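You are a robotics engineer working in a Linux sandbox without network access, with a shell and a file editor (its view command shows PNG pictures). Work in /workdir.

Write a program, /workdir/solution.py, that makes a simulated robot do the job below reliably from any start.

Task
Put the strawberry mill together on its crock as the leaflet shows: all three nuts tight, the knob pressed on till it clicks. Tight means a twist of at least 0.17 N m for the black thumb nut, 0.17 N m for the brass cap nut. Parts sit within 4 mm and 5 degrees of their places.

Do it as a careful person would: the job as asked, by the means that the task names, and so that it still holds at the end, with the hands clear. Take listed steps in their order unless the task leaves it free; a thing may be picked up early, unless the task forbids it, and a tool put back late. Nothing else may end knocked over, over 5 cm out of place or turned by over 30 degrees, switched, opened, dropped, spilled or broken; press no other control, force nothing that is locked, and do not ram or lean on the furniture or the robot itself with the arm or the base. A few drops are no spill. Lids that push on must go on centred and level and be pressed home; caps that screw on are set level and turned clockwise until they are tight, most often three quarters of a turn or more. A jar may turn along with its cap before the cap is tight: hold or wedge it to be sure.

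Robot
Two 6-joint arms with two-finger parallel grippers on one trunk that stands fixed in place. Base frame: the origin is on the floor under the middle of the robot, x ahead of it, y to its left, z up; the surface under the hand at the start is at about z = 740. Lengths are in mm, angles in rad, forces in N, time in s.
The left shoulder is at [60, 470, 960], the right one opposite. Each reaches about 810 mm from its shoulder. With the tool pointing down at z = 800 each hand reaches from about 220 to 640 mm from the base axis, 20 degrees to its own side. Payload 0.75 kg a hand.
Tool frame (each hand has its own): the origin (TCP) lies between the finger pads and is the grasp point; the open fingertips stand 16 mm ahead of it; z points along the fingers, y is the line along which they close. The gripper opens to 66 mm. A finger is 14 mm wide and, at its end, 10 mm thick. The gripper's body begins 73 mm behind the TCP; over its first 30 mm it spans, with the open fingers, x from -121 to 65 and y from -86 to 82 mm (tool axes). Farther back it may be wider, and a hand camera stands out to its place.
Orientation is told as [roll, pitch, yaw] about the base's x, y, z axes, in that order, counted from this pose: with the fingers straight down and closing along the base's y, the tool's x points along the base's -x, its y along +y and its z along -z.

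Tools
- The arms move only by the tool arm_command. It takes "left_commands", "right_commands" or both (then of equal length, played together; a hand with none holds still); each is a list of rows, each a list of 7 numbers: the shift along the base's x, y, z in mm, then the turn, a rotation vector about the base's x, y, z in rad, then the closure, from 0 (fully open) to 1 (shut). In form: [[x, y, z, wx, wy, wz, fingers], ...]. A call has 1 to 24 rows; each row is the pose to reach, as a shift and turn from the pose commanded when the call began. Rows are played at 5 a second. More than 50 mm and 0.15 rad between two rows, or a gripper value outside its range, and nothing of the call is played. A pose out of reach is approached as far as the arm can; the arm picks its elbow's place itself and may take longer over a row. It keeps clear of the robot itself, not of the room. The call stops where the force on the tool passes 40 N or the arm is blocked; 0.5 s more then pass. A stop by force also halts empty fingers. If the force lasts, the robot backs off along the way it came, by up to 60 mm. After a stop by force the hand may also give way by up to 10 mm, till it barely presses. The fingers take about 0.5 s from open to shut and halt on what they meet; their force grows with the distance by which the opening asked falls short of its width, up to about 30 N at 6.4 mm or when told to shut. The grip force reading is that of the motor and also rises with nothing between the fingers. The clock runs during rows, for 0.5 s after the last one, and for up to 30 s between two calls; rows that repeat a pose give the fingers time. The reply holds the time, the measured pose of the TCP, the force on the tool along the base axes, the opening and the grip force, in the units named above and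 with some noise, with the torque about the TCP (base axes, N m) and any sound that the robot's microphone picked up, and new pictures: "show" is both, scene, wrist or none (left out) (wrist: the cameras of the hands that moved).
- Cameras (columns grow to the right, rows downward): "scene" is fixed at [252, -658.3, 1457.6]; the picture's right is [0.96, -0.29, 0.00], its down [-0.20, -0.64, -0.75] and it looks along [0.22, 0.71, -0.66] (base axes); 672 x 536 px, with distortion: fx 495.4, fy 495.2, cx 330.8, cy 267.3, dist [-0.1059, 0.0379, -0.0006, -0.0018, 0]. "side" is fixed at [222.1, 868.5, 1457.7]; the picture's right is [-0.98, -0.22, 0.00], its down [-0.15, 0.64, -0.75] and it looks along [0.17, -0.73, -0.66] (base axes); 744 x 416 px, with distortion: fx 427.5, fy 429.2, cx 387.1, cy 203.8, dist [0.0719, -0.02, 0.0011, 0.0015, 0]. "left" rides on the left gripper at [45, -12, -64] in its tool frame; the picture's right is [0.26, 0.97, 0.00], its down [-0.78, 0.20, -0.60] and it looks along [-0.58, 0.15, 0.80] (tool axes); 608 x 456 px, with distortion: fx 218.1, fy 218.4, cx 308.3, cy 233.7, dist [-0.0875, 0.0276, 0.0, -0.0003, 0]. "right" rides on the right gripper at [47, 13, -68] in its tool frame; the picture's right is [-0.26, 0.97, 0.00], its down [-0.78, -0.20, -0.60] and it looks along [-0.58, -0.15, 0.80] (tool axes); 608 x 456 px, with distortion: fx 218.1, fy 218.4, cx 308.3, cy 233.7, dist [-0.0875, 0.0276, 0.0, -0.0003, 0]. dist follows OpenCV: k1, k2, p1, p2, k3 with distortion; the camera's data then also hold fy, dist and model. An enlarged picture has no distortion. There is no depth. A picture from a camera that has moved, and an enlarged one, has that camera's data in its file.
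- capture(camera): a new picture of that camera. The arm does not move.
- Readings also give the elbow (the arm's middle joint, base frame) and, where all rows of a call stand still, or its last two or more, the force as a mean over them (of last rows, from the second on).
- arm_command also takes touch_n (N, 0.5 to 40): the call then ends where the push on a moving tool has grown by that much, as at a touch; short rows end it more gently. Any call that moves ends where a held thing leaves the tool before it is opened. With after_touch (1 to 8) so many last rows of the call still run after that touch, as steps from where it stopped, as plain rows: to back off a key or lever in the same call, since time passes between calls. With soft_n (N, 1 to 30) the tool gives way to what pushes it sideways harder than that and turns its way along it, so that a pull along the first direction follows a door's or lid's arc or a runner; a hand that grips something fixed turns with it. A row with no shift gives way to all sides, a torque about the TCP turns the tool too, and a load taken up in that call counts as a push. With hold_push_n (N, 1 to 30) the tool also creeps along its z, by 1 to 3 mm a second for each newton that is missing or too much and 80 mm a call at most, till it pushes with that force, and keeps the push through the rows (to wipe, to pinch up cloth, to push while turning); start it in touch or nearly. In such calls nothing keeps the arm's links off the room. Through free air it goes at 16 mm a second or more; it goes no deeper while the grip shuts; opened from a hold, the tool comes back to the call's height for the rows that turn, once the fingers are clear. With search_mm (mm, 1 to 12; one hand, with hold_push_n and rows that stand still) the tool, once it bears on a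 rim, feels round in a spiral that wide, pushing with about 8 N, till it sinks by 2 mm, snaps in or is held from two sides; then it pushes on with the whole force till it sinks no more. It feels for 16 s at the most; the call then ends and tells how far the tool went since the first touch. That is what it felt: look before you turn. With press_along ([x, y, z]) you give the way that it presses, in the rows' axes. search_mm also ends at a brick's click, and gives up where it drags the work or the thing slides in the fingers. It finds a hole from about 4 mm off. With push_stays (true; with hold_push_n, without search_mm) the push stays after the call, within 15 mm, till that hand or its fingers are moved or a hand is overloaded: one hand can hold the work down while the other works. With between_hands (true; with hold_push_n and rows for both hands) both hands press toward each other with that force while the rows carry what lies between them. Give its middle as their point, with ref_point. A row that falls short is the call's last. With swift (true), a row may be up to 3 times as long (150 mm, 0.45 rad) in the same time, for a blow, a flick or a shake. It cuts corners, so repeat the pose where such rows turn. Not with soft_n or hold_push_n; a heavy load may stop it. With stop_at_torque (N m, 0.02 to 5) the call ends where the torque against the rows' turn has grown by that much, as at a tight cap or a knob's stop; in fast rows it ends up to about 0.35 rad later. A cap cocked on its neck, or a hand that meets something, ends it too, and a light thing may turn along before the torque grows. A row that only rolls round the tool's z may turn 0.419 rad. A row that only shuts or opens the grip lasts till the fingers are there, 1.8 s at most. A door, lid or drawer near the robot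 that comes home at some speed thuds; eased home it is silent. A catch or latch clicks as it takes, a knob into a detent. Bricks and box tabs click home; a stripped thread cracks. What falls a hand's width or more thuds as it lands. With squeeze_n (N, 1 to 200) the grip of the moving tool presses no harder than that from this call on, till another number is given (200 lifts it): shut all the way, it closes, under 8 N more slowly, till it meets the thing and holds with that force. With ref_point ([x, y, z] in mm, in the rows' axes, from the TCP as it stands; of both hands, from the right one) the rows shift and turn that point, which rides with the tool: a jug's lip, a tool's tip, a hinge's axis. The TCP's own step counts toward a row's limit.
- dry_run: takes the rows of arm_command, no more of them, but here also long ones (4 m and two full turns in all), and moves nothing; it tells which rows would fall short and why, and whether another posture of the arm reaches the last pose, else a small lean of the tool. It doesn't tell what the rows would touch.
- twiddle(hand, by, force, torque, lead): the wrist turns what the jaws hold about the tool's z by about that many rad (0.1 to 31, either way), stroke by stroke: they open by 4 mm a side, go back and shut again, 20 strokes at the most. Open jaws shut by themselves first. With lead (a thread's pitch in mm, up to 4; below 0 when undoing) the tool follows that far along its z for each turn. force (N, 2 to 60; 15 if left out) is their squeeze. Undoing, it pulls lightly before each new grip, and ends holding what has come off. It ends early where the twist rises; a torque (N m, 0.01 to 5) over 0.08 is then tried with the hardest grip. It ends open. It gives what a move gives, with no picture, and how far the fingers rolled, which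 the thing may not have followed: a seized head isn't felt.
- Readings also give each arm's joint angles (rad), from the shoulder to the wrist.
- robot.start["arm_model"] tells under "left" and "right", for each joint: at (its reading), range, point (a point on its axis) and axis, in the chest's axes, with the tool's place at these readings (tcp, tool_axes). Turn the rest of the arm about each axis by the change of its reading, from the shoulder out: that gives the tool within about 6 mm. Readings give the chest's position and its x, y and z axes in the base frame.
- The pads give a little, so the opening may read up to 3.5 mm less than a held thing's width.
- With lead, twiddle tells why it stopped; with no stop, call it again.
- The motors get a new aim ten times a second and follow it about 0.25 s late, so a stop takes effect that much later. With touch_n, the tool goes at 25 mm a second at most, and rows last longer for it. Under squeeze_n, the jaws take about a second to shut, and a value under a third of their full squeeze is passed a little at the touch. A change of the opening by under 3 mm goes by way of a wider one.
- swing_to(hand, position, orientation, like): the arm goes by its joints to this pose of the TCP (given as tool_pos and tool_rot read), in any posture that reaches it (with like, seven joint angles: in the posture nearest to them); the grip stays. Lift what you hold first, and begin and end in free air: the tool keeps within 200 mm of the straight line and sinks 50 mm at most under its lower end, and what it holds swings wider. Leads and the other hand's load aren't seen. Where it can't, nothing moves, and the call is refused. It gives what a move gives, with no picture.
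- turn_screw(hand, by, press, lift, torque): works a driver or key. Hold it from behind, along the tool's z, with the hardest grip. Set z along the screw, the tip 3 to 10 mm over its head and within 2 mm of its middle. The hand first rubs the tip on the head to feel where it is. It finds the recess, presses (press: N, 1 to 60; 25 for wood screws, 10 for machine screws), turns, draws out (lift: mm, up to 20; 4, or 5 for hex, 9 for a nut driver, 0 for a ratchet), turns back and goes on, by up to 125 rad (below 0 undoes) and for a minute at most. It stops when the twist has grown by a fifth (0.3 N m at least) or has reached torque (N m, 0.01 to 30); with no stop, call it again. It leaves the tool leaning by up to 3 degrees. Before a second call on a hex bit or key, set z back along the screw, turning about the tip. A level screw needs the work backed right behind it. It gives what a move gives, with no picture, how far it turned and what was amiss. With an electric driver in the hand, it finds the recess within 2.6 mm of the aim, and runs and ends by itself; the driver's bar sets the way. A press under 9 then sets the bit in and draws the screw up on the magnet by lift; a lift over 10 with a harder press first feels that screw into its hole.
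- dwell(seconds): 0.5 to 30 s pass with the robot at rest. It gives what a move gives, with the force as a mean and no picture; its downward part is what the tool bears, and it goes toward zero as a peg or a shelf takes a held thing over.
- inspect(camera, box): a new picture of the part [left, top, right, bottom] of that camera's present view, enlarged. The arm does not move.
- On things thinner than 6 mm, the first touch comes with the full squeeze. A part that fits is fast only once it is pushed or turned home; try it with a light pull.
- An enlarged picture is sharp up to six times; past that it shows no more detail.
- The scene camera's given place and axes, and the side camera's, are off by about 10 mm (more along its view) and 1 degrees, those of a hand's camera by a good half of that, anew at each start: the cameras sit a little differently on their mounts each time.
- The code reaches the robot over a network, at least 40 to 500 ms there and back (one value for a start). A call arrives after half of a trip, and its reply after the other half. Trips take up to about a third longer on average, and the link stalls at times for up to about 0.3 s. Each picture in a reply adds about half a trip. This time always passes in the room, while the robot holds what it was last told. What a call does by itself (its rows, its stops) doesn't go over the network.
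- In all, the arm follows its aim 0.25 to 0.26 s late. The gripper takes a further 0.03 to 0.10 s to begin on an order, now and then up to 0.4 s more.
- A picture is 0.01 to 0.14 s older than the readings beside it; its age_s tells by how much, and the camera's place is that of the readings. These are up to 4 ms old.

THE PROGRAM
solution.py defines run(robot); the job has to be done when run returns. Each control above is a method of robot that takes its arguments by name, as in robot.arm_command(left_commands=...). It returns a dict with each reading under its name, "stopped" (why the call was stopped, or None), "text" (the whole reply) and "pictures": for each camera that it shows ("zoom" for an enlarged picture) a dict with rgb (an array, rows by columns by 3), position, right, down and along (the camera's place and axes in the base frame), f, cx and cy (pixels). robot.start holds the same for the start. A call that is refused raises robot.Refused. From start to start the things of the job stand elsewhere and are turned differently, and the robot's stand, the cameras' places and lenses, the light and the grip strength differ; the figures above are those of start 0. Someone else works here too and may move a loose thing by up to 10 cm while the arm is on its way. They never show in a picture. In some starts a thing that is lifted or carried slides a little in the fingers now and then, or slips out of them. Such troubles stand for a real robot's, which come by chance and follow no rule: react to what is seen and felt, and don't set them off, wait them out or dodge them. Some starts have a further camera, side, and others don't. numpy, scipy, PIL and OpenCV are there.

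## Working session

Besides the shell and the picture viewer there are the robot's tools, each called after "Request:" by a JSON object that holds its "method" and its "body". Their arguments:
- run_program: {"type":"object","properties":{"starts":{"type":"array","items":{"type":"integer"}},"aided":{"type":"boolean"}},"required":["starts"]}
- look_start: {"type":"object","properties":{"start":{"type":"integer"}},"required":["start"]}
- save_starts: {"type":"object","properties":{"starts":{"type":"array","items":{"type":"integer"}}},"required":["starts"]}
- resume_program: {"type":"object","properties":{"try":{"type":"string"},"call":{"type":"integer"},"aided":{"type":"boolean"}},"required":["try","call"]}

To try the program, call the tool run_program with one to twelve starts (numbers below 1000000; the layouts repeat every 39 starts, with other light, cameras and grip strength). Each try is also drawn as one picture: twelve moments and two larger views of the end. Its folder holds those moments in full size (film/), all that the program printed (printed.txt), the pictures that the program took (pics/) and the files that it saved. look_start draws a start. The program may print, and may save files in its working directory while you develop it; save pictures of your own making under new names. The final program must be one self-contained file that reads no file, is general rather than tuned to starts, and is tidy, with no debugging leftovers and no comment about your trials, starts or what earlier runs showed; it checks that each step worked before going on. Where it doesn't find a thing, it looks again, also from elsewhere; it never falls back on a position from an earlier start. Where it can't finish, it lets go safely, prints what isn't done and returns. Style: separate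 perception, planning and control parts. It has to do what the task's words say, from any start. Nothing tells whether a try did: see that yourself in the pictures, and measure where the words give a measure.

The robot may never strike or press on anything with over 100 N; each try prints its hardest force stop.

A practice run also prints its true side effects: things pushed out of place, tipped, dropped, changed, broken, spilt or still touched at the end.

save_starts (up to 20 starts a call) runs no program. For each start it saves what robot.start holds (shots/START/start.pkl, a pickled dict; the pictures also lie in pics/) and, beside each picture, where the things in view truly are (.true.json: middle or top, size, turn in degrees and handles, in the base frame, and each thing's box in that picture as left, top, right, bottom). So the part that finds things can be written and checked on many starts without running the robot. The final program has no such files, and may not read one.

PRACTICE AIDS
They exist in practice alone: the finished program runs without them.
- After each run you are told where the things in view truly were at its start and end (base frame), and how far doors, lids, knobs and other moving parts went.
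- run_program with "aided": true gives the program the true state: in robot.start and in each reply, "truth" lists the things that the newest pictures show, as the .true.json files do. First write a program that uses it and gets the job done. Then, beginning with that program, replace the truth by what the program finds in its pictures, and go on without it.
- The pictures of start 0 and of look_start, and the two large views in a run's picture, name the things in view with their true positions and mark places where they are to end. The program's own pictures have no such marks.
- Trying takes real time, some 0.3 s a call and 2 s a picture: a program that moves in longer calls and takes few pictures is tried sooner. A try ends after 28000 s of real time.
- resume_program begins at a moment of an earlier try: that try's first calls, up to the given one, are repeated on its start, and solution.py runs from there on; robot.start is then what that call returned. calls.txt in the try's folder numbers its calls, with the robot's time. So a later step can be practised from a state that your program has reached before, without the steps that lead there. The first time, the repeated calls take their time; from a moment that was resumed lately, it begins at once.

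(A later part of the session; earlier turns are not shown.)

```bash
cd /workdir; cat src/20_fit.py src/30_kinematics.py src/32_calibrate.py
```

```text
# =============================================================================
# Perception
# =============================================================================

class Picture:
    """One camera picture, with the pose at which the camera is taken to be."""

    def __init__(self, data, frame=None):
        self.rgb = np.asarray(data['rgb'])
        self.height, self.width = self.rgb.shape[:2]
        self.focal = np.array([data['f'], data.get('fy', data['f'])], float)
        self.centre = np.array([data['cx'], data['cy']], float)
        self.distortion = np.array(data['dist'], float) if 'dist' in data else None
        axes = np.column_stack([data['right'], data['down'], data['along']])
        self.told = pose(data['position'], Rotation.from_matrix(axes).as_matrix())
        self.frame = self.told if frame is None else frame
        self._tones = {}

    @property
    def eye(self):
        return self.frame[:3, 3]

    def project(self, points):
        """Pixels of points; those behind the camera land far outside the picture."""
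        local = (np.asarray(points, float) - self.eye) @ self.frame[:3, :3]
        depth = local[..., 2]
        x, y = local[..., 0] / np.maximum(depth, 1e-3), local[..., 1] / np.maximum(depth, 1e-3)
        if self.distortion is not None:
            k1, k2, p1, p2 = self.distortion[:4]
            r2 = np.minimum(x * x + y * y, 4.0)
            gain = 1 + k1 * r2 + k2 * r2 * r2
            x, y = (x * gain + 2 * p1 * x * y + p2 * (r2 + 2 * x * x),
                    y * gain + p1 * (r2 + 2 * y * y) + 2 * p2 * x * y)
        pixels = np.stack([x, y], -1) * self.focal + self.centre
        return np.where(depth[..., None] > 1, np.clip(pixels, -1e4, 1e4), -1e4)

    def rays(self, pixels):
        flat = (np.asarray(pixels, float).reshape(-1, 1, 2) - self.centre) / self.focal
        if self.distortion is not None:
            flat = cv2.undistortPointsIter(flat, np.eye(3), self.distortion, None, None,
                                           (cv2.TERM_CRITERIA_COUNT, 30, 0))
        flat = flat.reshape(-1, 2)
        return unit(np.c_[flat, np.ones(len(flat))] @ self.frame[:3, :3].T)

    def shows(self, pixels, margin=2):
        return ((pixels >= margin) & (pixels <= (self.width - 1 - margin, self.height - 1 - margin))).all(-1)

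    def pixels_per_mm(self, point):
        return self.focal[0] / max((point - self.eye) @ self.frame[:3, 2], 20.0)

    def tones(self, blur):
        """Brightness and two colour contrasts, on a scale that is fair to dark things."""
        if blur not in self._tones:
            r, g, b = cv2.split(np.log(cv2.GaussianBlur(self.rgb.astype(np.float32), (0, 0), blur) + 30))
            self._tones[blur] = cv2.merge([(r + g + b) / 3, 0.9 * (r - b), 0.9 * (r - g)])
        return self._tones[blur]

    def sample(self, image, pixels):
        pixels = pixels.astype(np.float32)
        return cv2.remap(image, pixels[..., 0], pixels[..., 1], cv2.INTER_LINEAR, borderMode=cv2.BORDER_REPLICATE)


class Body:
    """A shape at a pose."""

    def __init__(self, shape, frame):
        self.shape, self.frame = shape, frame

    def hides(self, points, eye):
        back = inverse(self.frame)
        return self.shape.hides(carry(back, points), carry(back, eye))

    def distances(self, points, most):
        """How far the points are from the surface, up to a limit."""
        tree, local = self.shape.surface(), carry(inverse(self.frame), points)
        near = np.all((local > tree.mins - most) & (local < tree.maxes + most), axis=1)
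        found = np.full(len(points), float(most))
        found[near] = np.minimum(tree.query(local[near], distance_upper_bound=most)[0], most)
        return found

    def moved(self, move):
        return Body(self.shape, move @ self.frame)

    @property
    def middle(self):
        return carry(self.frame, self.shape.middle)


def visible_edges(picture, bodies, blockers=(), limit=500):
    """Samples of the bodies' edges that the picture should show."""
    found = []
    for body in bodies:
        rows = body.shape.edges_from(carry(inverse(body.frame), picture.eye))
        found.append(np.c_[carry(body.frame, rows[:, :3]), rows[:, 3:6] @ body.frame[:3, :3].T, rows[:, 6:]])
    found = np.vstack(found)
    found = found[picture.shows(picture.project(found[:, :3]), 3)]
    found = found[np.abs(np.sum(unit(found[:, :3] - picture.eye) * found[:, 3:6], 1)) < 0.97]
    found = thinned(found, 2 * limit)
    for body in [*blockers, *bodies]:
        found = found[~body.hides(found[:, :3], picture.eye)]
    return thinned(found, limit)


def thinned(rows, limit):
    return rows if len(rows) <= limit else rows[np.linspace(0, len(rows) - 1, limit).astype(int)]


def pixel_normals(picture, edges):
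    pixels = picture.project(edges[:, :3])
    along = unit(picture.project(edges[:, :3] + 0.1 * edges[:, 3:6]) - pixels)
    return pixels, np.c_[-along[:, 1], along[:, 0]]


EDGE_HALF = 0.035


def agreement(change, cues):
    """1 where a change of colour goes the cue's way, 0 where it goes against it."""
    return np.clip(0.6 + np.sum(change * cues, -1) / 0.06, 0, 1) + 0.3 * ~np.any(cues, axis=-1)


def edges_across(picture, pixels, normals, cues, reach, blur, most=6):
    """Edges met along each normal: their offsets in pixels and their clearness from 0 to 1."""
    step = max(0.5, blur / 2)
    count = int(reach / step) + 3
    offsets = np.arange(-count, count + 1) * step
    line = pixels[:, None] + offsets[None, :, None] * normals[:, None]
    aside = np.c_[normals[:, 1], -normals[:, 0]][:, None] * 1.6 * blur
    left, middle, right = (picture.sample(picture.tones(blur), line + k * aside) for k in (-1, 0, 1))
    change = np.gradient((left + middle + right) / 3, step, axis=1) * blur * 2.5
    slope = np.linalg.norm(change, axis=2)
    askew = np.linalg.norm(right - left, axis=2) / 3.2 * 2.5
    a, b, c = slope[:, :-2], slope[:, 1:-1], slope[:, 2:]
    strength = np.maximum(b - 1.5 * askew[:, 1:-1], 0)
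    clearness = strength ** 2 / (strength ** 2 + EDGE_HALF ** 2) * (0.7 + 0.3 * strength / (strength + 0.2))
    clearness *= agreement(change[:, 1:-1], cue_vectors(cues)[:, None])
    clearness *= (b >= a) & (b > c) & picture.shows(line[:, 1:-1], 1)
    place = offsets[1:-1] + step * 0.5 * (a - c) / np.minimum(a - 2 * b + c, -1e-9) * (clearness > 0)
    best = np.argsort(-clearness, axis=1)[:, :most]
    return np.take_along_axis(place, best, 1), np.take_along_axis(clearness, best, 1)


class EdgeEvidence:
    """The edges found in one picture near the predicted edges of some bodies."""

    def __init__(self, picture, bodies, blockers, centre, reach_mm, limit):
        edges = visible_edges(picture, bodies, blockers, limit)
        self.points, self.weights, self.count = edges[:, :3], edges[:, 6], len(edges)
        if self.count < 8:
            return
        depth = np.maximum((self.points - picture.eye) @ picture.frame[:3, 2], 20)
        self.scale = picture.focal[0] / depth
        reach = float(np.clip(reach_mm * np.median(self.scale), 3, 60))
        blur = 0.8 if reach < 9 else 1.3 if reach < 22 else 2.2
        pixels, normals = pixel_normals(picture, edges)
        self.offsets, self.clearness = edges_across(picture, pixels, normals, edges[:, 7], reach, blur)
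        gradient = np.column_stack([np.sum((picture.project(self.points + 0.05 * axis) - pixels) * normals, 1) / 0.05
                                    for axis in np.eye(3)])
        self.jacobian = np.c_[gradient, np.cross(self.points - centre, gradient)]

    def pull(self, move, spread_mm):
        """For a trial move: each sample's miss in pixels, its support and its spread in pixels."""
        spread = np.maximum(spread_mm * self.scale, 0.7)
        miss = self.offsets - (self.jacobian @ move)[:, None]
        near = self.clearness * np.exp(-0.5 * (miss / spread[:, None]) ** 2)
        total = near.sum(1)
        return (near * miss).sum(1) / (total + 1e-9), near.max(1), spread


class Fit:
    """The outcome of fitting: the move that was found and how well the edges agree."""

    def __init__(self, move, score, count, information, centre):
        self.move, self.score, self.count = move, score, count
        self.information, self.centre = information, centre


def refine(views, bodies, centre, prior, reach, finest=0.15, limit=400, start=None):
    """Move the bodies together till their edges lie on the pictures' edges.

    views holds (picture, blocking bodies); prior is the 6 x 6 information matrix
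    of the move, a shift and a turn about centre.
    """
    total = np.zeros(6) if start is None else np.array(start, float)
    reaches = [reach]
    while reaches[-1] > 5 * finest:
        reaches.append(reaches[-1] / 2.2)
    score, count, information = 0.0, 0, prior
    for reach in reaches + reaches[-1:]:
        move = move_about(centre, total)
        moved = [b.moved(move) for b in bodies]
        evidence = [EdgeEvidence(p, moved, blockers, centre + total[:3], reach, limit) for p, blockers in views]
        evidence = [e for e in evidence if e.count >= 8]
        if not evidence:
            return Fit(move, 0.0, 0, 0 * prior, centre)
        step = np.zeros(6)
        for spread in np.geomspace(reach / 2, max(reach / 4.5, finest), 7):
            information, push = prior.copy(), -prior @ (total + step)
            for e in evidence:
                miss, support, pixels = e.pull(step, spread)
                weight = e.weights * support / (support + 0.15) / pixels ** 2 * min(1.0, 80 / e.count)
                information += e.jacobian.T @ (e.jacobian * weight[:, None])
                push += e.jacobian.T @ (weight * miss)
            step += np.linalg.solve(information, push)
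        total = np.r_[total[:3] + step[:3], turn_of(turn(step[3:]) @ turn(total[3:]))]
        count = sum(e.count for e in evidence)
        score = (sum(e.weights @ e.pull(step, 1.5 * finest)[1] for e in evidence)
                 / sum(e.weights.sum() for e in evidence))
    return Fit(move_about(centre, total), float(score), count, information - prior, centre + total[:3])


def loosely(shift, tilt, yaw=None, axis=UP):
    """Information matrix for a move of about this shift, tilt of the axis and turn about it."""
    along = np.outer(axis, axis)
    information = np.zeros((6, 6))
    information[:3, :3] = np.diag(np.ones(3) / np.square(shift))
    information[3:, 3:] = (np.eye(3) - along) / tilt ** 2 + along / (yaw or tilt) ** 2
    return information


class EdgeMaps:
    """How well each pixel of a shrunk picture suits an edge of a given cue and direction."""

    def __init__(self, picture, shrink, span):
        tones = picture.tones(0.8)
        if shrink > 1:
            tones = cv2.resize(tones, None, fx=1 / shrink, fy=1 / shrink, interpolation=cv2.INTER_AREA)
        self.gx, self.gy = (cv2.Sobel(tones, cv2.CV_32F, *order) / 4 for order in ((1, 0), (0, 1)))
        xx, yy, xy = (self.gx * self.gx).sum(2), (self.gy * self.gy).sum(2), (self.gx * self.gy).sum(2)
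        energy = np.hypot(xx - yy, 2 * xy)
        self.angle = 0.5 * np.arctan2(2 * xy, xx - yy)
        self.clearness = energy / (energy + (2.2 * EDGE_HALF) ** 2)
        self.span, self.made = span, {}

    def windows(self, cue, direction):
        """Indexed by row and column, the square of the map around that pixel."""
        key = (abs(cue), (direction + 8 * (cue < 0)) % (16 if cue else 8))
        if key not in self.made:
            angle = key[1] * np.pi / 8
            match = self.clearness * np.exp(-0.5 * (wrap(self.angle - angle, np.pi) / (14 * DEG)) ** 2)
            match = match * agreement(self.gx * np.cos(angle) + self.gy * np.sin(angle), CUES[key[0]])
            wide = cv2.dilate(match.astype(np.float32), np.ones((3, 3), np.uint8))
            wide = cv2.GaussianBlur(wide, (0, 0), 1.0) - cv2.blur(wide, (21, 21)) * 0.5
            self.made[key] = np.lib.stride_tricks.sliding_window_view(
                np.pad(wide, (self.span, self.span + 2)), (2 * self.span + 1,) * 2)
        return self.made[key]


def spaced(limit, step, period=None):
    """Values from -limit to limit, or right round if that covers the period."""
    if period and 2 * limit >= period:
        count = int(np.ceil(period / step))
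        return wrap(np.arange(count) * period / count, period)
    count = int(limit / step + 0.6)
    return np.arange(-count, count + 1) * step


class Doubt:
    """How far a thing may be from where it is expected: across and along the view, tilted and turned."""

    def __init__(self, shift, depth=3.0, tilt=0.4 * DEG, yaw=3 * DEG):
        self.shift, self.depth, self.tilt, self.yaw = shift, depth, tilt, yaw


def trial_moves(picture, bodies, blockers, centre, doubt, size, grain):
    """The turns and depths worth trying, each with the edges that would then be seen."""
    axis, sight = bodies[0].frame[:3, 2], centre - picture.eye
    step = 2.5 * grain / size
    tilts = [(a, b, 0) for a, b in itertools.product(spaced(doubt.tilt, 2 * step), repeat=2)
             if np.hypot(a, b) < doubt.tilt + step]
    shown, edges = None, None
    for yaw in spaced(doubt.yaw, step, bodies[0].shape.period) if bodies[0].shape.period else [0]:
        if shown is None or abs(yaw - shown) > 12 * DEG:
            shown, move = yaw, move_about(centre, np.r_[0, 0, 0, axis * yaw])
            edges = visible_edges(picture, [b.moved(move) for b in bodies], blockers, 140)
        for tilt, depth in itertools.product(tilts, spaced(doubt.depth, step * norm(sight))):
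            lean = move_about(centre, np.r_[unit(sight) * depth, bodies[0].frame[:3, :3] @ tilt])
            rest = lean @ move_about(centre, np.r_[0, 0, 0, axis * (yaw - shown)])
            if len(edges) >= 12:
                yield rest @ move, np.c_[carry(rest, edges[:, :3]), edges[:, 3:6] @ rest[:3, :3].T, edges[:, 6:]]


def search(picture, trials, centre, reach, grain, keep):
    """Slide each trial's edges across the picture; give the moves that match best."""
    shrink = max(1, int(grain * picture.pixels_per_mm(centre)))
    span = int(np.ceil(reach * picture.pixels_per_mm(centre) / shrink))
    maps = EdgeMaps(picture, shrink, span)
    middle, found = picture.project(centre), []
    for move, edges in trials:
        pixels, normals = pixel_normals(picture, edges)
        directions = np.round(np.arctan2(normals[:, 1], normals[:, 0]) / (np.pi / 8)).astype(int)
        scores = np.zeros((2 * span + 1,) * 2, np.float32)
        for k in np.flatnonzero(picture.shows(pixels)):
            column, row = ((pixels[k] + 0.5) / shrink).astype(int)
            scores += np.float32(edges[k, 6]) * maps.windows(int(edges[k, 7]), directions[k])[row, column]
        scores /= edges[:, 6].sum()
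        peaks = np.argwhere(scores == cv2.dilate(scores, np.ones((5, 5), np.uint8)))
        found += [(scores[v, u], u, v, move) for v, u in peaks[np.argsort(-scores[tuple(peaks.T)])[:2]]]
    moves = []
    for _, u, v, move in sorted(found, key=lambda f: -f[0])[:keep]:
        ray = picture.rays(middle + shrink * np.array([u - span, v - span]))[0]
        moves.append(turned_about(move, picture.eye, turn_between(centre - picture.eye, ray)))
    return moves


def locate(picture, bodies, blockers, doubt, keep=4):
    """Find some bodies, as one rigid whole, near where they are expected."""
    points = np.vstack([carry(b.frame, b.shape.edges[:, :3]) for b in bodies])
    shown = points[picture.shows(picture.project(points))]
    axis = bodies[0].frame[:3, 2]
    centre = bodies[0].middle
    if doubt.yaw < 10 * DEG and bodies[0].shape.period and len(shown):
        centre = shown.mean(0)
    best = Fit(np.eye(4), 0.0, 0, np.zeros((6, 6)), centre)
    if len(shown) < 12 or not picture.shows(picture.project(centre), -picture.width):
        return best
    size = np.sqrt(np.mean(np.sum((shown - centre) ** 2, 1))) * 1.2
    pixel = 1 / picture.pixels_per_mm(centre)
    grain = max(np.clip(size / 45, 0.4, 1.6), pixel, doubt.shift / 40)
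    prior = loosely(max(doubt.shift, doubt.depth), doubt.tilt / 2, doubt.yaw / 2, axis)
    trials = trial_moves(picture, bodies, blockers, centre, doubt, size, grain)
    for move in search(picture, trials, centre, doubt.shift, grain, keep):
        start = np.r_[carry(move, centre) - centre, turn_of(move)]
        if doubt.yaw > 10 * DEG or doubt.tilt > 10 * DEG:
            lead = move_about(centre, np.r_[0, 0, 0, start[3:] if doubt.tilt > 10 * DEG else axis * (start[3:] @ axis)])
            start = difference(lead, move, centre)
        else:
            lead = np.eye(4)
        fit = refine([(picture, blockers)], [b.moved(lead) for b in bodies], centre, prior,
                     2.5 * grain, max(0.12, 0.4 * pixel), start=start)
        fit.move = fit.move @ lead
        best = max(best, fit, key=lambda f: f.score)
    return best


WRIST_TO_TCP = 200.0
ARM_STRETCH = 596.0     # the most that is asked between shoulder and wrist


class Chain:
    """An arm's six joints, as the robot describes them."""

    def __init__(self, model, chest):
        self.used = [i for i, axis in enumerate(model['axis']) if norm(axis) > 0.5]
        self.axes = unit(np.array(model['axis'])[self.used]) @ chest[:3, :3].T
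        self.points = carry(chest, np.array(model['point'])[self.used])
        self.rest = np.array(model['at'])[self.used]
        self.limits = np.array(model['range'])[self.used]
        self.tool = chest @ pose(model['tcp'], Rotation.from_matrix(np.transpose(model['tool_axes'])).as_matrix())
        self.shoulder = self.points[1]

    def forward(self, joints):
        """The tool's pose, and each joint's axis and a point on it."""
        rotation, shift, axes, points = np.eye(3), np.zeros(3), [], []
        for axis, point, angle in zip(self.axes, self.points, joints - self.rest):
            axes.append(rotation @ axis)
            points.append(rotation @ point + shift)
            rotation = rotation @ turn(axis * angle)
            shift = points[-1] - rotation @ point
        return pose(shift, rotation) @ self.tool, np.array(axes), np.array(points)

    def jacobian(self, joints, centre):
        _, axes, points = self.forward(joints)
        return np.c_[np.cross(axes, centre - points), axes].T

    def solve(self, goal, joints):
        """The joint angles near the given ones that put the tool at goal, or None."""
        for _ in range(30):
            tool, axes, points = self.forward(joints)
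            error = difference(tool, goal, tool[:3, 3])
            if norm(error * (1, 1, 1, 200, 200, 200)) < 0.01:
                return joints
            step = np.linalg.lstsq(np.c_[np.cross(axes, tool[:3, 3] - points), axes].T, error, rcond=1e-7)[0]
            joints = joints + step * min(1.0, 0.4 / np.abs(step).max())
        return None

    def posture(self, goal):
        """Joint angles for a tool pose with the elbow up and the wrist bent down, or None."""
        wrist = goal[:3, 3] - WRIST_TO_TCP * goal[:3, 2] - self.shoulder
        if norm(wrist) > ARM_STRETCH or norm(wrist[:2]) < 120:
            return None
        bend = 2 * np.arccos(norm(wrist) / 606)
        rise = np.arcsin(wrist[2] / norm(wrist))
        joints = np.array([bearing(wrist) * self.axes[0, 2], 1.375 - rise - bend / 2, 0.196 + bend, 0, 1, 0])
        tool, axes, _ = self.forward(joints)
        forearm = axes[3] * np.sign(axes[3] @ wrist)
        joints[4] = np.arccos(np.clip(forearm @ goal[:3, 2], -1, 1))
        joints[3] = turn_of(turn_between(axes[4], np.cross(forearm, goal[:3, 2]))) @ axes[3]
        tool, axes, _ = self.forward(joints)
        joints[5] = turn_of(goal @ inverse(tool)) @ axes[5]
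        joints = self.solve(goal, joints)
        if joints is None or joints[4] < 0.3 or abs(joints[3]) > 2.0:
            return None
        return joints if np.all((joints > self.limits[:, 0] + 0.1) & (joints < self.limits[:, 1] - 0.1)) else None


class Calibration:
    """Where an arm's tool and camera truly are when its motors report a pose.

    The errors are: offset and sag of each joint, the camera's place on its
    mount (shift and turn, in the tool's axes) and the shift of the arm's foot.
    """
    OFFSET, SAG, MOUNT, FOOT = slice(0, 6), slice(6, 12), slice(12, 18), slice(18, 21)
    SPREAD = np.r_[np.array([1, 1, 1, 3, 3, 3, 0.01, 0.5, 0.5, 2, 2, 0.01]) * DEG,
                   12, 12, 12, [0.5 * DEG] * 3, 4, 4, 4]

    def __init__(self, chain):
        self.chain = chain
        self.errors = np.zeros(len(self.SPREAD))
        self.expected, self.firmness = self.errors.copy(), np.diag(self.SPREAD ** -2)
        self.told_mounts = []

    def note_mount(self, read_tool, told_camera):
        self.told_mounts.append(inverse(read_tool) @ told_camera)
        mounts = np.array(self.told_mounts)
        self.told_mount = pose(mounts[:, :3, 3].mean(0), Rotation.from_matrix(mounts[:, :3, :3]).mean().as_matrix())

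    @property
    def mount(self):
        """The camera's pose in the tool's frame."""
        return move_about(self.told_mount[:3, 3], self.errors[self.MOUNT]) @ self.told_mount

    def loads(self, joints):
        """How hard the hand's weight bears on each joint, about 1 at the most."""
        tool, axes, points = self.chain.forward(joints)
        return np.sum(np.cross(tool[:3, 3] - 120 * tool[:3, 2] - points, -UP) * axes, 1) / (500, 500, 300, 200, 200, 200)

    def bend(self, joints):
        return self.errors[self.OFFSET] + self.errors[self.SAG] * self.loads(joints)

    def tool(self, joints):
        return shifted(self.chain.forward(joints + self.bend(joints))[0], self.errors[self.FOOT])

    def joints_for(self, tool, near=None):
        """The joint readings at which the tool truly has this pose, or None."""
        goal = shifted(tool, -self.errors[self.FOOT])
        joints = self.chain.posture(goal) if near is None else self.chain.solve(goal, near)
        return None if joints is None else joints - self.bend(joints)

    def sensitivity(self, joints, centre):
        """How a thing seen at centre seems to move with each of the errors."""
        tool = self.tool(joints)
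        axes, eye = tool[:3, :3], carry(tool, self.mount[:3, 3])
        jacobian = self.chain.jacobian(joints + self.bend(joints), centre - self.errors[self.FOOT])
        return np.hstack([jacobian, jacobian * self.loads(joints), np.vstack([axes, 0 * axes]),
                          np.vstack([-skew(centre - eye) @ axes, axes]), np.eye(6, 3)])


def find_mount(calibration, pictures, gap):
    """Tell from the open fingers, dark in every picture, where the camera sits on the hand."""
    picture = copy.copy(pictures[0])
    lightest = np.max([cv2.cvtColor(p.rgb, cv2.COLOR_RGB2GRAY) for p in pictures], axis=0)
    dark = (lightest < 0.45 * np.median(lightest[:picture.height // 3])).astype(np.uint8)
    distance = np.minimum(cv2.distanceTransform(dark, cv2.DIST_L2, 3) + cv2.distanceTransform(1 - dark, cv2.DIST_L2, 3), 12)
    fingers = fingers_at(np.eye(4), gap)
    outline = np.vstack([carry(f.frame, f.shape.edges[::3, :3]) for f in fingers])
    picture.frame = calibration.told_mount
    best = np.zeros(3)
    for limit, step in ((27, 3), (3, 1)):
        shifts = best + np.array(list(itertools.product(spaced(limit, step), repeat=3)))
        best = shifts[np.argmin(picture.sample(distance, picture.project(outline - shifts[:, None])).mean(1))]
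    views = []
    for picture in map(copy.copy, pictures):
        picture.frame = shifted(calibration.told_mount, best)
        views.append((picture, ()))
    fit = refine(views, fingers, views[0][0].eye, loosely(5, 0.5 * DEG), 1.5, 0.12)
    if fit.score < 0.25:
        return False
    mount = inverse(fit.move) @ views[0][0].frame
    part = calibration.MOUNT
    firmness = blurred(fit.information, 0.25, 0.1 * DEG)
    measured = difference(calibration.told_mount, mount, calibration.told_mount[:3, 3])
    calibration.firmness[part, part] = np.diag(calibration.SPREAD[part] ** -2) + firmness
    calibration.expected[part] = np.linalg.solve(calibration.firmness[part, part], firmness @ measured)
    calibration.errors = calibration.expected.copy()
    return True


def blurred(information, shift, angle):
    """Information after some further noise is added."""
    noise = np.diag([shift ** 2] * 3 + [angle ** 2] * 3)
    return np.linalg.solve(np.eye(6) + information @ noise, information)


class Sighting:
    """A level thing at rest, as one picture from a hand's camera showed it."""

    def __init__(self, calibration, picture, name, frame, fit):
        self.calibration, self.joints, self.name = calibration, picture.joints, name
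        self.seen = inverse(picture.frame) @ frame
        self.centre = carry(inverse(frame), fit.centre)
        self.information = blurred(fit.information / 3, 0.25, 0.1 * DEG)
        self.misfit = 0.0

    @property
    def frame(self):
        return self.calibration.tool(self.joints) @ self.calibration.mount @ self.seen


def adjust(sightings, heights):
    """Fit the arms' errors so that all sightings of a thing agree; give the things' poses."""
    calibrations = list({id(s.calibration): s.calibration for s in sightings}.values())
    things = {s.name: standing(*s.frame[:2, 3], heights[s.name], yaw_of(s.frame)) for s in sightings}
    width = len(Calibration.SPREAD)
    columns = {key: slice(width * k, width * (k + 1)) for k, key in enumerate(calibrations)}
    first = width * len(calibrations)
    columns.update({name: slice(first + 4 * k, first + 4 * k + 4) for k, name in enumerate(things)})
    count = first + 4 * len(things)
    for tolerance in (1e4, 1e3, 100, 30, 20, 20, 20):
        information, push = np.eye(count) * 1e-9, np.zeros(count)
        for c in calibrations:
            information[columns[c], columns[c]] += c.firmness
            push[columns[c]] += c.firmness @ (c.expected - c.errors)
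        for name, frame in things.items():
            height = columns[name].start + 2
            information[height, height] += 1.0
            push[height] += heights[name] - frame[2, 3]
        for s in sightings:
            frame, thing = s.frame, things[s.name]
            if frame[:3, 0] @ thing[:3, 0] < 0:
                thing = thing @ standing(0, 0, 0, np.pi)
            centre = carry(frame, s.centre)
            miss = difference(frame, thing, centre)
            jacobian = np.zeros((6, count))
            jacobian[:, columns[s.calibration]] = s.calibration.sensitivity(s.joints, centre)
            jacobian[:, columns[s.name]] = -np.c_[np.eye(6, 3), np.r_[np.cross(UP, centre - thing[:3, 3]), UP]]
            s.misfit = float(miss @ s.information @ miss)
            weighted = jacobian.T @ s.information / (1 + s.misfit / tolerance)
            information += weighted @ jacobian
            push += weighted @ miss
        step = np.linalg.solve(information, push)
        for c in calibrations:
            c.errors = c.errors + step[columns[c]]
        for name, frame in things.items():
            x, y, z, yaw = step[columns[name]]
            things[name] = pose(frame[:3, 3] + (x, y, z), about_z(yaw) @ frame[:3, :3])
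    return things
```

```bash
cd /workdir; cat src/40_plan.py
```

```text
# =============================================================================
# Planning
# =============================================================================

TABLE = 740.0
TRAY_FLOOR = 4.0
TIP = 16.0              # how far the fingertips stand ahead of the TCP
FULL_GAP = 66.0
SET_DOWN_RISE = 25.0
HOVER = 45.0            # how far from a grasp the hand stops to look


class World:
    """Where everything stands."""

    def __init__(self):
        self.things = {}    # name -> Body; a held part is not among them
        self.table = None   # the edges of the known table top, as line equations

    def put(self, name, frame):
        self.things[name] = Body(SHAPES[name], frame)

    def frame(self, name):
        return self.things[name].frame

    def others(self, *names):
        return [body for name, body in self.things.items() if name not in names]

    def support(self, point):
        """The height of the table or the tray under a point."""
        trays = [body for name, body in self.things.items() if 'tray' in name]
        return TABLE + TRAY_FLOOR * any(np.all(np.abs(carry(inverse(t.frame), point)[:2]) < (160, 120)) for t in trays)

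    def floor_plan(self, *without):
        """What stands up from the table or a tray, seen from above, as a search tree."""
        points = np.vstack([carry(b.frame, b.shape.cloud(5.0)) for b in self.others(*without)])
        return cKDTree(points[points[:, 2] > TABLE + TRAY_FLOOR + 4, :2])

    def inside_table(self, points):
        """How far some points lie within the stretch of table that the things on it have shown."""
        return np.min(-points[..., :2] @ self.table[:, :2].T - self.table[:, 2], axis=-1)

    def note_table(self):
        points = np.vstack([carry(b.frame, b.shape.cloud(5.0)) for b in self.things.values()])
        self.table = ConvexHull(points[points[:, 2] < TABLE + 6, :2]).equations

    def clearance(self, cloud, without=(), most=20.0):
        """The least room left around some points, each with a radius."""
        points, radii = cloud[:, :3], cloud[:, 3]
        low, high, least = points.min(0), points.max(0), min(most, np.min(points[:, 2] - radii) - TABLE)
        for body in self.others(*without):
            tree = body.shape.surface()
            centre = carry(body.frame, (tree.mins + tree.maxes) / 2)
            if norm(centre - np.clip(centre, low, high)) < norm(tree.maxes - tree.mins) / 2 + most:
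                least = min(least, np.min(body.distances(points, most + 8) - radii))
        return least


def box_cloud(low, high, spacing):
    axes = [np.linspace(a, b, int((b - a) / spacing) + 2) for a, b in zip(low, high)]
    points = np.stack(np.meshgrid(*axes), -1).reshape(-1, 3)
    return points[np.any((points == low) | (points == high), axis=1)]


def with_radius(points, radius):
    return np.c_[points, np.broadcast_to(radius, len(points))]


def finger_cloud(shape):
    fine, coarse = shape.cloud(2.5), shape.cloud(6.0)
    return np.vstack([with_radius(fine[fine[:, 2] > -8], 0.4), with_radius(coarse[coarse[:, 2] <= -8], 2.0)])


FINGER_CLOUDS = {side: finger_cloud(shape) for side, shape in FINGERS.items()}
PALM_CLOUD = with_radius(np.vstack([box_cloud((-26, -86, -105), (26, 86, -73), 10),
                                    box_cloud((-121, -25, -115), (-26, 25, -73), 10),
                                    box_cloud((26, -32, -105), (65, 32, -66), 10),
                                    box_cloud((-32, -32, -230), (32, 32, -105), 16)]), 5.0)


def placed(frame, cloud):
    return np.c_[carry(frame, cloud[:, :3]), cloud[:, 3]]


def hand_cloud(gap):
    return np.vstack([PALM_CLOUD] + [cloud + (0, side * gap / 2, 0, 0) for side, cloud in FINGER_CLOUDS.items()])


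def part_cloud(name):
    shape = SHAPES[name]
    return with_radius(shape.cloud(max(3.0, 5 * shape.spacing)), 0.0)


def pointing(yaw, lean, sway=0.0):
    """The tool's axes when it leans out along a compass direction, its camera on the inner side."""
    return about_z(yaw) @ turn([sway, -lean, 0]) @ FINGERS_DOWN


class Grasp:
    """A way to hold a part: the tool's pose in the part's frame, and the part's width there."""

    def __init__(self, centre, yaw, lean, width, bite, cost=0.0, pad=2.5):
        axes = pointing(yaw, lean)
        lift = bite * (np.cos(lean) - 1) + 5 * abs(np.sin(lean))
        self.tool = pose(np.array(centre) + max(lift, 0) * UP - axes @ (pad, 0, TIP - bite), axes)
        self.width, self.lean, self.cost = width, lean, cost + 2.0 * lean ** 2


def grasps_of(name, upright=False):
    """The ways to hold a part that stands as it does in the mill."""
    around, both = np.arange(24) * 15 * DEG, (0, np.pi)
    leans = [0.0] if upright else np.array([0, 12, 24, 35, 45]) * DEG
    either = np.array([0, 12, 24, 35, 45, -12, -24]) * DEG
    if name == 'crock':
        return [Grasp((k * 91, 0, 102), yaw, lean, 43.8, 9) for k in (1, -1) for yaw in both for lean in either]
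    if name == 'hopper':
        return [Grasp((k * STUD_X, 0, 54.4), yaw + np.pi / 2, lean, 5.8, 5)
                for k in (1, -1) for yaw in both for lean in either]
    if name == 'bar':
        return [Grasp((0, 0, 3), yaw, lean, 26, bite, 0.1 / bite) for yaw in both for lean in either for bite in (6, 2)]
    if name == 'crank':
        return [Grasp((26, 0, 4.5), yaw, lean, 19.5, 3) for yaw in both for lean in either]
    height, width, bite = dict(sieve=(12, 11, 7), paddle=(42, 12, 10), nut=(9, 25, 6), cap=(11, 23, 6),
                               knob=(22, 22, 10))[name.split()[-1]]
    return [Grasp((0, 0, height), yaw, lean, width, bite, pad=2.5 * np.sin(lean)) for yaw in around for lean in leans]


def strain(arm, joints):
    """How awkward a posture is."""
    wrist = carry(arm.chain.forward(joints)[0], (0, 0, -WRIST_TO_TCP))
    return (max(0.0, norm(wrist - arm.shoulder) - 540) ** 2 / 4000 + 0.5 * joints[3] ** 2
            + 0.05 * joints[5] ** 2 + 3 * max(0.0, 0.7 - joints[4]) ** 2)


class Station:
    """A pose at which an arm can open or shut its fingers on a part."""

    def __init__(self, arm, tool, above, opening, cost):
        self.arm, self.tool, self.above, self.opening, self.cost = arm, tool, above, opening, cost


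class Transfer:
    """A part's way in one hand from where it is to a goal."""

    def __init__(self, name, grasp, pick, place, goal):
        self.name, self.grasp, self.pick, self.place, self.goal = name, grasp, pick, place, goal
        self.arm, self.cost = pick.arm, grasp.cost + pick.cost + place.cost


def within_reach(arm, tool):
    return norm(tool[:3, 3] - WRIST_TO_TCP * tool[:3, 2] - arm.shoulder) < ARM_STRETCH + 10


class Planner:
    """Chooses grasps, places and ways through the room."""

    def __init__(self, world, arms):
        self.world, self.arms = world, arms

    def station(self, arm, name, frame, grasp, rise=None):
        """Check a grasp on a part at frame.  The hand comes along its fingers, or straight down from rise."""
        tool = frame @ grasp.tool
        above = tool @ pose((0, 0, -HOVER)) if rise is None else shifted(tool, rise * UP)
        postures = []
        for stop in (tool, above, shifted(tool, 25 * UP)):
            postures.append(arm.calibration.joints_for(stop))
            if postures[-1] is None:
                return None
        best, part = None, Body(SHAPES[name], frame)
        for extra in (22, 14, 8, 5):
            opening = min(grasp.width + extra, FULL_GAP)
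            cloud = placed(tool, hand_cloud(opening))
            room = np.min(part.distances(cloud[:, :3], 12) - cloud[:, 3])
            around = self.world.clearance(cloud, [name])
            if min(room, around) < 0.3:
                continue
            beside = self.world.clearance(cloud + (0, 0, 4, 0), [name])
            cost = 0.3 * max(0.0, 4.5 - beside) ** 2 + (4 / extra) ** 2
            if best is None or cost < best.cost:
                best = Station(arm, tool, above, opening, cost)
            if beside > 4.5:
                break
        if best is not None:
            best.cost += max(strain(arm, joints) for joints in postures)
        return best

    def transfer(self, name, start, goals, rise, upright=False, limit=np.inf):
        """The best way to bring a part from start to one of the goals in one go, or None."""
        best = None
        for arm in self.arms:
            places = {}
            for grasp in sorted(grasps_of(name, upright), key=lambda g: g.cost):
                if grasp.cost > limit:
                    break
                if not any(within_reach(arm, goal @ grasp.tool) for goal in goals):
                    continue
                pick = self.station(arm, name, start, grasp)
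                for goal in goals if pick and grasp.cost + pick.cost < limit else ():
                    key = np.round(goal @ grasp.tool + 1e-4, 2).tobytes()
                    if key not in places:
                        places[key] = self.station(arm, name, goal, grasp, rise)
                    if places[key] and grasp.cost + pick.cost + places[key].cost < limit:
                        best = Transfer(name, grasp, pick, places[key], goal)
                        limit = best.cost - 0.02
        return best

    def spots(self, name, near):
        """Free places for a part, those with the least of near(point) first."""
        plan, footprint = self.world.floor_plan(name), part_cloud(name)[::7, :3]
        mill = self.world.frame('crock')[:2, 3]
        grid = [np.array([x, y, TABLE]) for x in range(200, 700, 15) for y in range(-600, 600, 15)]
        grid = [p for p in grid if self.world.inside_table(p) > 10 and plan.query(p[:2])[0] > 35]
        found = []
        for point in sorted(grid, key=lambda p: near(p) + max(0.0, 190 - norm(p[:2] - mill))):
            frames = [standing(*point[:2], self.world.support(point), yaw) for yaw in np.arange(12) * 30 * DEG]
            frames = [f for f in frames if plan.query(carry(f, footprint)[:, :2])[0].min() > 18
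                      and self.world.inside_table(carry(f, footprint)).min() > -15]
            if frames and all(norm(point - other) > 40 for other in found):
                found.append(point)
                yield frames

    def relay(self, name, goals, rise, upright, limit=np.inf):
        """The first leg of the best way to bring a part to a goal by way of a free spot, or None."""
        start, best = self.world.frame(name), None
        giver, taker = (min(self.arms, key=lambda arm: norm(frame[:3, 3] - arm.shoulder)) for frame in (start, goals[0]))

        def awkward(point):
            return max(0.0, norm((point - taker.shoulder)[:2]) - 530) * (3 if upright else 1) + max(
                0.0, norm((point - giver.shoulder)[:2]) - 530) + 0.1 * norm(point - start[:3, 3])

        for count, frames in enumerate(itertools.islice(self.spots(name, awkward), 12)):
            for choice in [[frame] for frame in frames] if name in ('bar', 'crank') else [frames]:
                second = self.transfer(name, choice[0], goals, rise, upright, limit)
                first = second and self.transfer(name, start, choice, SET_DOWN_RISE, limit=limit - second.cost)
                if first:
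                    best, limit = first, first.cost + second.cost - 0.1
            if best and (count > 2 or limit < 1):
                break
        return best

    def route(self, arm, goal):
        """Joint waypoints to a tool pose: up, across and down, no higher than need be.  None if there are none."""
        cloud = hand_cloud(arm.gap)
        if arm.held:
            cloud = np.vstack([cloud, placed(arm.grip, part_cloud(arm.held))])

        def room(joints):
            return self.world.clearance(placed(arm.calibration.tool(joints), cloud), most=16)

        def raised(tool, height):
            for inward in (0, 20, 40, 70) if height > 40 else (0,):
                pull = inward * unit((arm.shoulder - tool[:3, 3]) * (1, 1, 0))
                joints = arm.calibration.joints_for(shifted(tool, height * UP + pull))
                if joints is not None:
                    return joints
            return None

        def passable(a, b, ends):
            span = difference(arm.calibration.tool(a), arm.calibration.tool(b), arm.calibration.tool(a)[:3, 3])
            length = norm(span[:3]) + 150 * np.abs(a - b).max()
            shares = np.linspace(0, 1, int(length / 18) + 2)
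            for share in shares[np.argsort(np.abs(shares - 0.5))]:
                allowed = min(14, ends[0] + 0.2 * share * length, ends[1] + 0.2 * (1 - share) * length)
                if room(a + share * (b - a)) < allowed - 1:
                    return False
            return True

        end = arm.calibration.joints_for(goal)
        if end is None:
            return None
        rooms = room(arm.joints), room(end)
        for up, down in sorted(itertools.product((0, 25, 60, 100, 150, 200), repeat=2), key=sum):
            first, last = raised(arm.tool, up) if up else arm.joints, raised(goal, down) if down else end
            if (first is not None and last is not None
                    and passable(first, last, (14 if up else rooms[0], 14 if down else rooms[1]))
                    and (not up or passable(arm.joints, first, (rooms[0], min(14, rooms[0]))))
                    and (not down or passable(last, end, (min(14, rooms[1]), rooms[1])))):
                return [first] * bool(up) + [last] * bool(down) + [end]
        return None

    def viewpoint(self, arm, point, distance=170.0, lean=10 * DEG, sway=0.0, roll=0.0):
        """A free tool pose from which the camera sees a point beyond the fingertips, or None."""
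        for back, extra in itertools.product((0, 40, 80), np.arange(0, 60, 5) * DEG):
            axes = pointing(bearing(point - arm.shoulder), lean + extra, sway) @ about_z(-roll)
            tool = pose(point - axes @ (-10, arm.calibration.mount[1, 3], distance + back), axes)
            if arm.calibration.joints_for(tool) is not None and self.world.clearance(placed(tool, hand_cloud(FULL_GAP))) > 15:
                return tool
        return None
```

```bash
cd /workdir; cat src/50_arm.py src/60_job.py
```

```text
# =============================================================================
# Control
# =============================================================================

STIFFNESS = np.array([43, 265, 227, 10.4, 37, 10.4])        # of the joints, N m per rad
DROOP = np.array([0, 22, 11, 0, 0, 0]) * 1e-3               # how far each joint hangs below its aim
LEAST_STEP = np.array([0.3, 1.5, 1.5, 0.6, 0.3, 0.8]) * 1e-3


class Friction:
    """How far each joint's aim must lead for it to move, learnt by a Kalman filter as the arm moves."""
    SCATTER = np.array([0.8, 3, 4, 1, 4, 1]) * 1e-3

    def __init__(self):
        self.band = np.array([4.5, 13, 5, 2.5, 1.5, 4.5]) * 1e-3
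        self.lead = np.zeros(6)
        self.doubt = np.array([np.diag([0.01, band / 3]) ** 2 for band in self.band])

    def forget(self):
        self.lead = np.zeros(6)
        self.doubt[:, 0, 0] += 0.02 ** 2

    def learn(self, last_leg, travel):
        """Take in a move through free air."""
        self.doubt[:, 0, 0] += (0.1 * self.SCATTER + 8 * travel * self.SCATTER) ** 2
        self.doubt[:, 1, 1] += (0.02 * self.band) ** 2
        for k in range(6):
            slid = abs(last_leg[k]) > 1.5 * self.SCATTER[k]
            if slid or abs(self.lead[k]) > self.band[k]:
                way = np.array([1, np.sign(last_leg[k] if slid else self.lead[k])])
                gain = self.doubt[k] @ way / (way @ self.doubt[k] @ way + self.SCATTER[k] ** 2)
                offset, wider = gain * (self.lead[k] - way[1] * self.band[k])
                self.lead[k] -= offset
                self.band[k] = max(self.band[k] + wider, 0.0)
                self.doubt[k] -= np.outer(gain, way @ self.doubt[k])


class Link:
    """The robot, and its latest readings."""

    def __init__(self, robot):
        self.robot = robot
        self.readings = dict(robot.start)

    def call(self, control, **arguments):
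        reply = getattr(self.robot, control)(**arguments)
        self.readings.update(reply)
        return reply


class Arm:
    """One arm, moved joint by joint so that friction and softness are allowed for."""

    def __init__(self, link, side):
        self.link, self.side = link, side
        start = link.robot.start
        chest = pose(start['chest position'], Rotation.from_matrix(np.transpose(start['chest axes'])).as_matrix())
        self.chain = Chain(start['arm_model'][side], chest)
        self.calibration = Calibration(self.chain)
        self.lens = Picture(start['pictures'][side])
        self.calibration.note_mount(self.read_tool, self.lens.told)
        self.shoulder = self.chain.shoulder
        self.friction = Friction()
        self.closure = 0.0
        self.held, self.grip = None, None   # the part in the fingers, and its pose in the tool's frame
        self.take_readings()

    def reading(self, name):
        return np.array(self.link.readings[f'{self.side}_{name}'])

    @property
    def read_tool(self):
        return pose(self.reading('tool_pos'), Rotation.from_euler('xyz', self.reading('tool_rot')).as_matrix() @ FINGERS_DOWN)

    @property
    def tool(self):
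        return self.calibration.tool(self.joints)

    @property
    def gap(self):
        return float(self.reading('finger_gap'))

    def take_readings(self, read_tool=None):
        coarse = self.reading('joint angles')[self.chain.used]
        exact = self.chain.solve(self.read_tool if read_tool is None else read_tool, coarse)
        self.joints = coarse if exact is None else exact

    def photograph(self, points=None):
        """A picture from the hand's camera, enlarged to some points if they are given."""
        if points is None:
            picture = Picture(self.link.call('capture', camera=self.side)['pictures'][self.side])
        else:
            self.lens.frame = self.tool @ self.calibration.mount
            size = np.array([self.lens.width, self.lens.height])
            pixels = np.clip(self.lens.project(points), 0, size)
            half = np.maximum(np.ptp(pixels, axis=0) / 2 + 6, size / 12)
            middle = np.clip((pixels.min(0) + pixels.max(0)) / 2, size / 12, size - size / 12)
            box = [int(v) for v in np.r_[np.maximum(middle - half, 0), np.minimum(middle + half, size)]]
            picture = Picture(self.link.call('inspect', camera=self.side, box=box)['pictures']['zoom'])
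        self.calibration.note_mount(self.read_tool, picture.told)
        self.take_readings(picture.told @ inverse(self.calibration.told_mount))
        picture.joints, picture.frame = self.joints, self.tool @ self.calibration.mount
        return picture

    def send(self, changes, free=True, step=40.0, **options):
        """Change the joints' aims by each of the given amounts in turn; True unless the robot stopped.

        A row moves the tool by step mm at the most, and the motion starts and ends gently.
        """
        start, before = self.joints - DROOP + self.friction.lead, self.joints
        corners = start + np.vstack([np.zeros(6), changes])
        path = np.vstack([corners[:1]] + [np.linspace(a, b, int(np.abs(a - b).max() / 0.05) + 2)[1:]
                                          for a, b in zip(corners, corners[1:])])
        frames = [self.chain.forward(joints)[0] for joints in path]
        legs = [difference(a, b, a[:3, 3]) for a, b in zip(frames, frames[1:])]
        covered = np.cumsum([0] + [max(norm(d[:3]), norm(d[3:]) * min(step / 0.135, 300), 1e-6) for d in legs])
        marks = [0.0]
        while marks[-1] < covered[-1]:
            marks.append(marks[-1] + min(step, 10 + 0.8 * marks[-1], 1.5 + 0.55 * (covered[-1] - marks[-1])))
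        aims = [self.chain.forward(np.array([np.interp(mark, covered, column) for column in path.T]))[0] for mark in marks]
        for first in range(0, len(aims) - 1, 24):
            base = aims[first]
            rows = [[*map(float, difference(base, aim, base[:3, 3])), self.closure] for aim in aims[first + 1:first + 25]]
            reply = self.link.call('arm_command', **{f'{self.side}_commands': rows}, **options)
            if reply['stopped']:
                break
        self.take_readings()
        moved = self.joints - before
        self.friction.lead = self.friction.lead + changes[-1] - moved
        if reply['stopped']:
            self.friction.forget()
        elif free:
            self.friction.learn(moved if len(changes) == 1 else moved - changes[-2] + np.sign(moved) * self.friction.band,
                                np.abs(moved[:5]).max())
        return not reply['stopped']

    def follow(self, waypoints, force=None, **options):
        """Go through some joint readings, with the aims leading by the friction's band and by a force at the end."""
        changes, last = [], self.joints
        for joints in waypoints:
            effort = np.zeros(6) if force is None or joints is not waypoints[-1] else self.lead_for(force)
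            way = joints - last + effort
            lead = np.sign(way) * self.friction.band * (np.abs(way) > LEAST_STEP)
            changes.append(joints - self.joints + effort + lead - self.friction.lead)
            last = joints
        return self.send(changes, **options)

    def line(self, goal):
        """Joint readings along the straight way to a tool pose, or None."""
        tool, joints, waypoints = self.tool, self.joints, []
        way = difference(tool, goal, tool[:3, 3])
        count = int(max(norm(way[:3]) / 30, norm(way[3:]) / 0.12)) + 1
        for k in range(count):
            joints = self.calibration.joints_for(move_about(tool[:3, 3], way * (k + 1) / count) @ tool, joints)
            if joints is None:
                return None
            waypoints.append(joints)
        return waypoints

    def glide(self, goal, **options):
        waypoints = self.line(goal)
        return waypoints is not None and self.follow(waypoints, **options)

    def settle(self, goal, point=(0, 0, 12.0), within=0.4, height=1.5, tries=8):
        """Bring the tool to a pose, and a point that rides with it very near its place.

        The big joints stick, so the wrist alone makes up the last millimetres.
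        """
        wrist = (0, 0, -WRIST_TO_TCP)
        for _ in range(tries):
            tool = self.tool
            centre = carry(tool, point)
            error = difference(tool, goal, centre)
            if norm(carry(goal, wrist)[:2] - carry(tool, wrist)[:2]) > 2.5 + within or abs(error[2]) > height:
                self.glide(goal, step=15)
            elif norm(error[:2]) > within or abs(error[5]) > 0.2 * DEG + within / 100:
                weights = np.array([1, 1, 0.2, 10, 10, 100])
                jacobian = self.chain.jacobian(self.joints, centre)[:, 3:] * weights[:, None]
                self.follow([self.joints + np.r_[0, 0, 0, np.linalg.lstsq(jacobian, error * weights, rcond=None)[0]]])
            else:
                return True
        return False

    def lead_for(self, force):
        """How far the aims must run ahead of the joints for the tool to push with a force."""
        return self.chain.jacobian(self.joints, self.tool[:3, 3])[:3].T @ force / 1000 / STIFFNESS

    def ease(self):
        """Stop pushing on whatever the tool touches."""
        return self.follow([self.joints], free=False, step=10)

    def set_gap(self, gap, **options):
        self.closure = float(np.clip(1 - gap / FULL_GAP, 0, 1))
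        self.send([np.zeros(6)], free=False, **options)


# =============================================================================
# Skills
# =============================================================================

class Setback(Exception):
    """A step did not go as planned."""


def levelled(name, frame):
    """The pose of a part that is known to stand upright, about the same middle."""
    return turned_about(frame, carry(frame, SHAPES[name].middle), turn_between(frame[:3, 2], UP))


class Workshop:
    """The two arms in their world, and the skills that all steps share."""

    def __init__(self, robot):
        self.link = Link(robot)
        self.left, self.right = self.arms = [Arm(self.link, side) for side in ('left', 'right')]
        self.world = World()
        self.planner = Planner(self.world, self.arms)

    def other(self, arm):
        return self.right if arm is self.left else self.left

    def travel(self, arm, goal):
        waypoints = self.planner.route(arm, goal)
        if waypoints is None:
            raise Setback('there is no free way for the hand')
        for joints in waypoints:
            if not arm.follow([joints]):
                raise Setback('the hand met something on its way')

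    def park(self, arm):
        outward = 0.1 * np.sign(arm.shoulder[1])
        rest = pose(arm.shoulder + 260 * heading(outward) + 50 * UP, pointing(outward, 0.1))
        if norm(arm.tool[:3, 3] - rest[:3, 3]) > 40:
            self.travel(arm, rest)

    def sight(self, arm, bodies, doubt, blockers=(), picture=None):
        """Take a close picture of some bodies and find them in it."""
        if picture is None:
            points = np.vstack([carry(b.frame, b.shape.edges[::5, :3]) for b in bodies])
            picture = arm.photograph(np.vstack([points + way for way in np.vstack([np.eye(3), -np.eye(3)]) * doubt.shift]))
        fit = locate(picture, bodies, fingers_at(arm.tool, arm.gap) + list(blockers), doubt)
        fit.picture = picture
        return fit

    def pick(self, name, grasp, station):
        arm = station.arm
        self.park(self.other(arm))
        arm.set_gap(station.opening)
        self.travel(arm, station.above)
        frame = self.world.frame(name)
        for doubt, back in ((Doubt(12, 6, 2 * DEG, 5 * DEG), 14), (Doubt(4, 3, 1 * DEG, 2 * DEG), 0)):
            fit = self.sight(arm, [Body(SHAPES[name], frame)], doubt)
            if fit.score < 0.3:
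                raise Setback(f'the {name} is not where it was')
            frame = levelled(name, fit.move @ frame)
            goal = frame @ grasp.tool @ pose((0, 0, -back))
            arm.settle(goal, within=1.5 if back else 0.8, height=3 if back else 1.0)
            log('at', back, (difference(arm.tool, goal, goal[:3, 3]) * SIX).round(1))
        before = arm.tool
        arm.set_gap(0)
        log('shut', arm.gap, grasp.width, (difference(before, arm.tool, goal[:3, 3]) * SIX).round(1))
        if not -4.5 < arm.gap - grasp.width < 2.5:
            raise Setback(f'the fingers missed the {name}')
        arm.held, arm.grip = name, inverse(arm.tool) @ frame
        del self.world.things[name]
        arm.glide(shifted(arm.tool, 25 * UP), step=15)
        self.check_grip(arm, Doubt(4, 3, 5 * DEG, 5 * DEG))

    def check_grip(self, arm, doubt):
        tool = arm.tool
        fit = self.sight(arm, [Body(SHAPES[arm.held], tool @ arm.grip)], doubt)
        if fit.score < 0.4:
            fit = self.sight(arm, [Body(SHAPES[arm.held], tool @ arm.grip)], Doubt(15, 10, 20 * DEG, 8 * DEG), picture=fit.picture)
        if fit.score < 0.3:
            raise Setback(f'the {arm.held} is not in the fingers')
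        arm.grip = inverse(arm.tool) @ fit.move @ tool @ arm.grip
        log('grip', arm.gap, arm.grip[:3, 3], turn_of(arm.grip @ FINGERS_DOWN4) / DEG)

    def height(self, arm, seat):
        """How far the held part is above its seat."""
        return float((inverse(seat) @ arm.tool @ arm.grip)[2, 3])

    def lower(self, arm, seat, force=3.0, step=5.0):
        """Lower the held part towards its seat till it rests on something."""
        pressing = False
        while True:
            before = self.height(arm, seat)
            goal = seat @ pose((0, 0, before - (1.5 if pressing else step))) @ inverse(arm.grip)
            arm.glide(goal, step=8, free=False, force=-force * UP if pressing else None)
            height = self.height(arm, seat)
            log('down', pressing, err(arm, seat), arm.reading('contact_force'))
            if (pressing and before - height < 0.7) or height < -8:
                return height
            pressing = before - height < step / 2

    def set_down(self, transfer):
        arm = transfer.arm
        self.travel(arm, shifted(transfer.goal, SET_DOWN_RISE * UP) @ inverse(arm.grip))
        self.check_grip(arm, Doubt(4, 3, 5 * DEG, 5 * DEG))
        arm.glide(shifted(transfer.goal, 5 * UP) @ inverse(arm.grip), step=12)
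        self.lower(arm, transfer.goal, 1.5)
        self.release(arm, transfer.place.opening)

    def release(self, arm, opening):
        name, frame = arm.held, arm.tool @ arm.grip
        arm.ease()
        arm.set_gap(opening)
        arm.held = None
        self.world.put(name, frame)
        arm.glide(shifted(arm.tool, 12 * UP) @ pose((0, 0, -20)), step=15)
FINGERS_DOWN4 = pose((0, 0, 0), FINGERS_DOWN)
```

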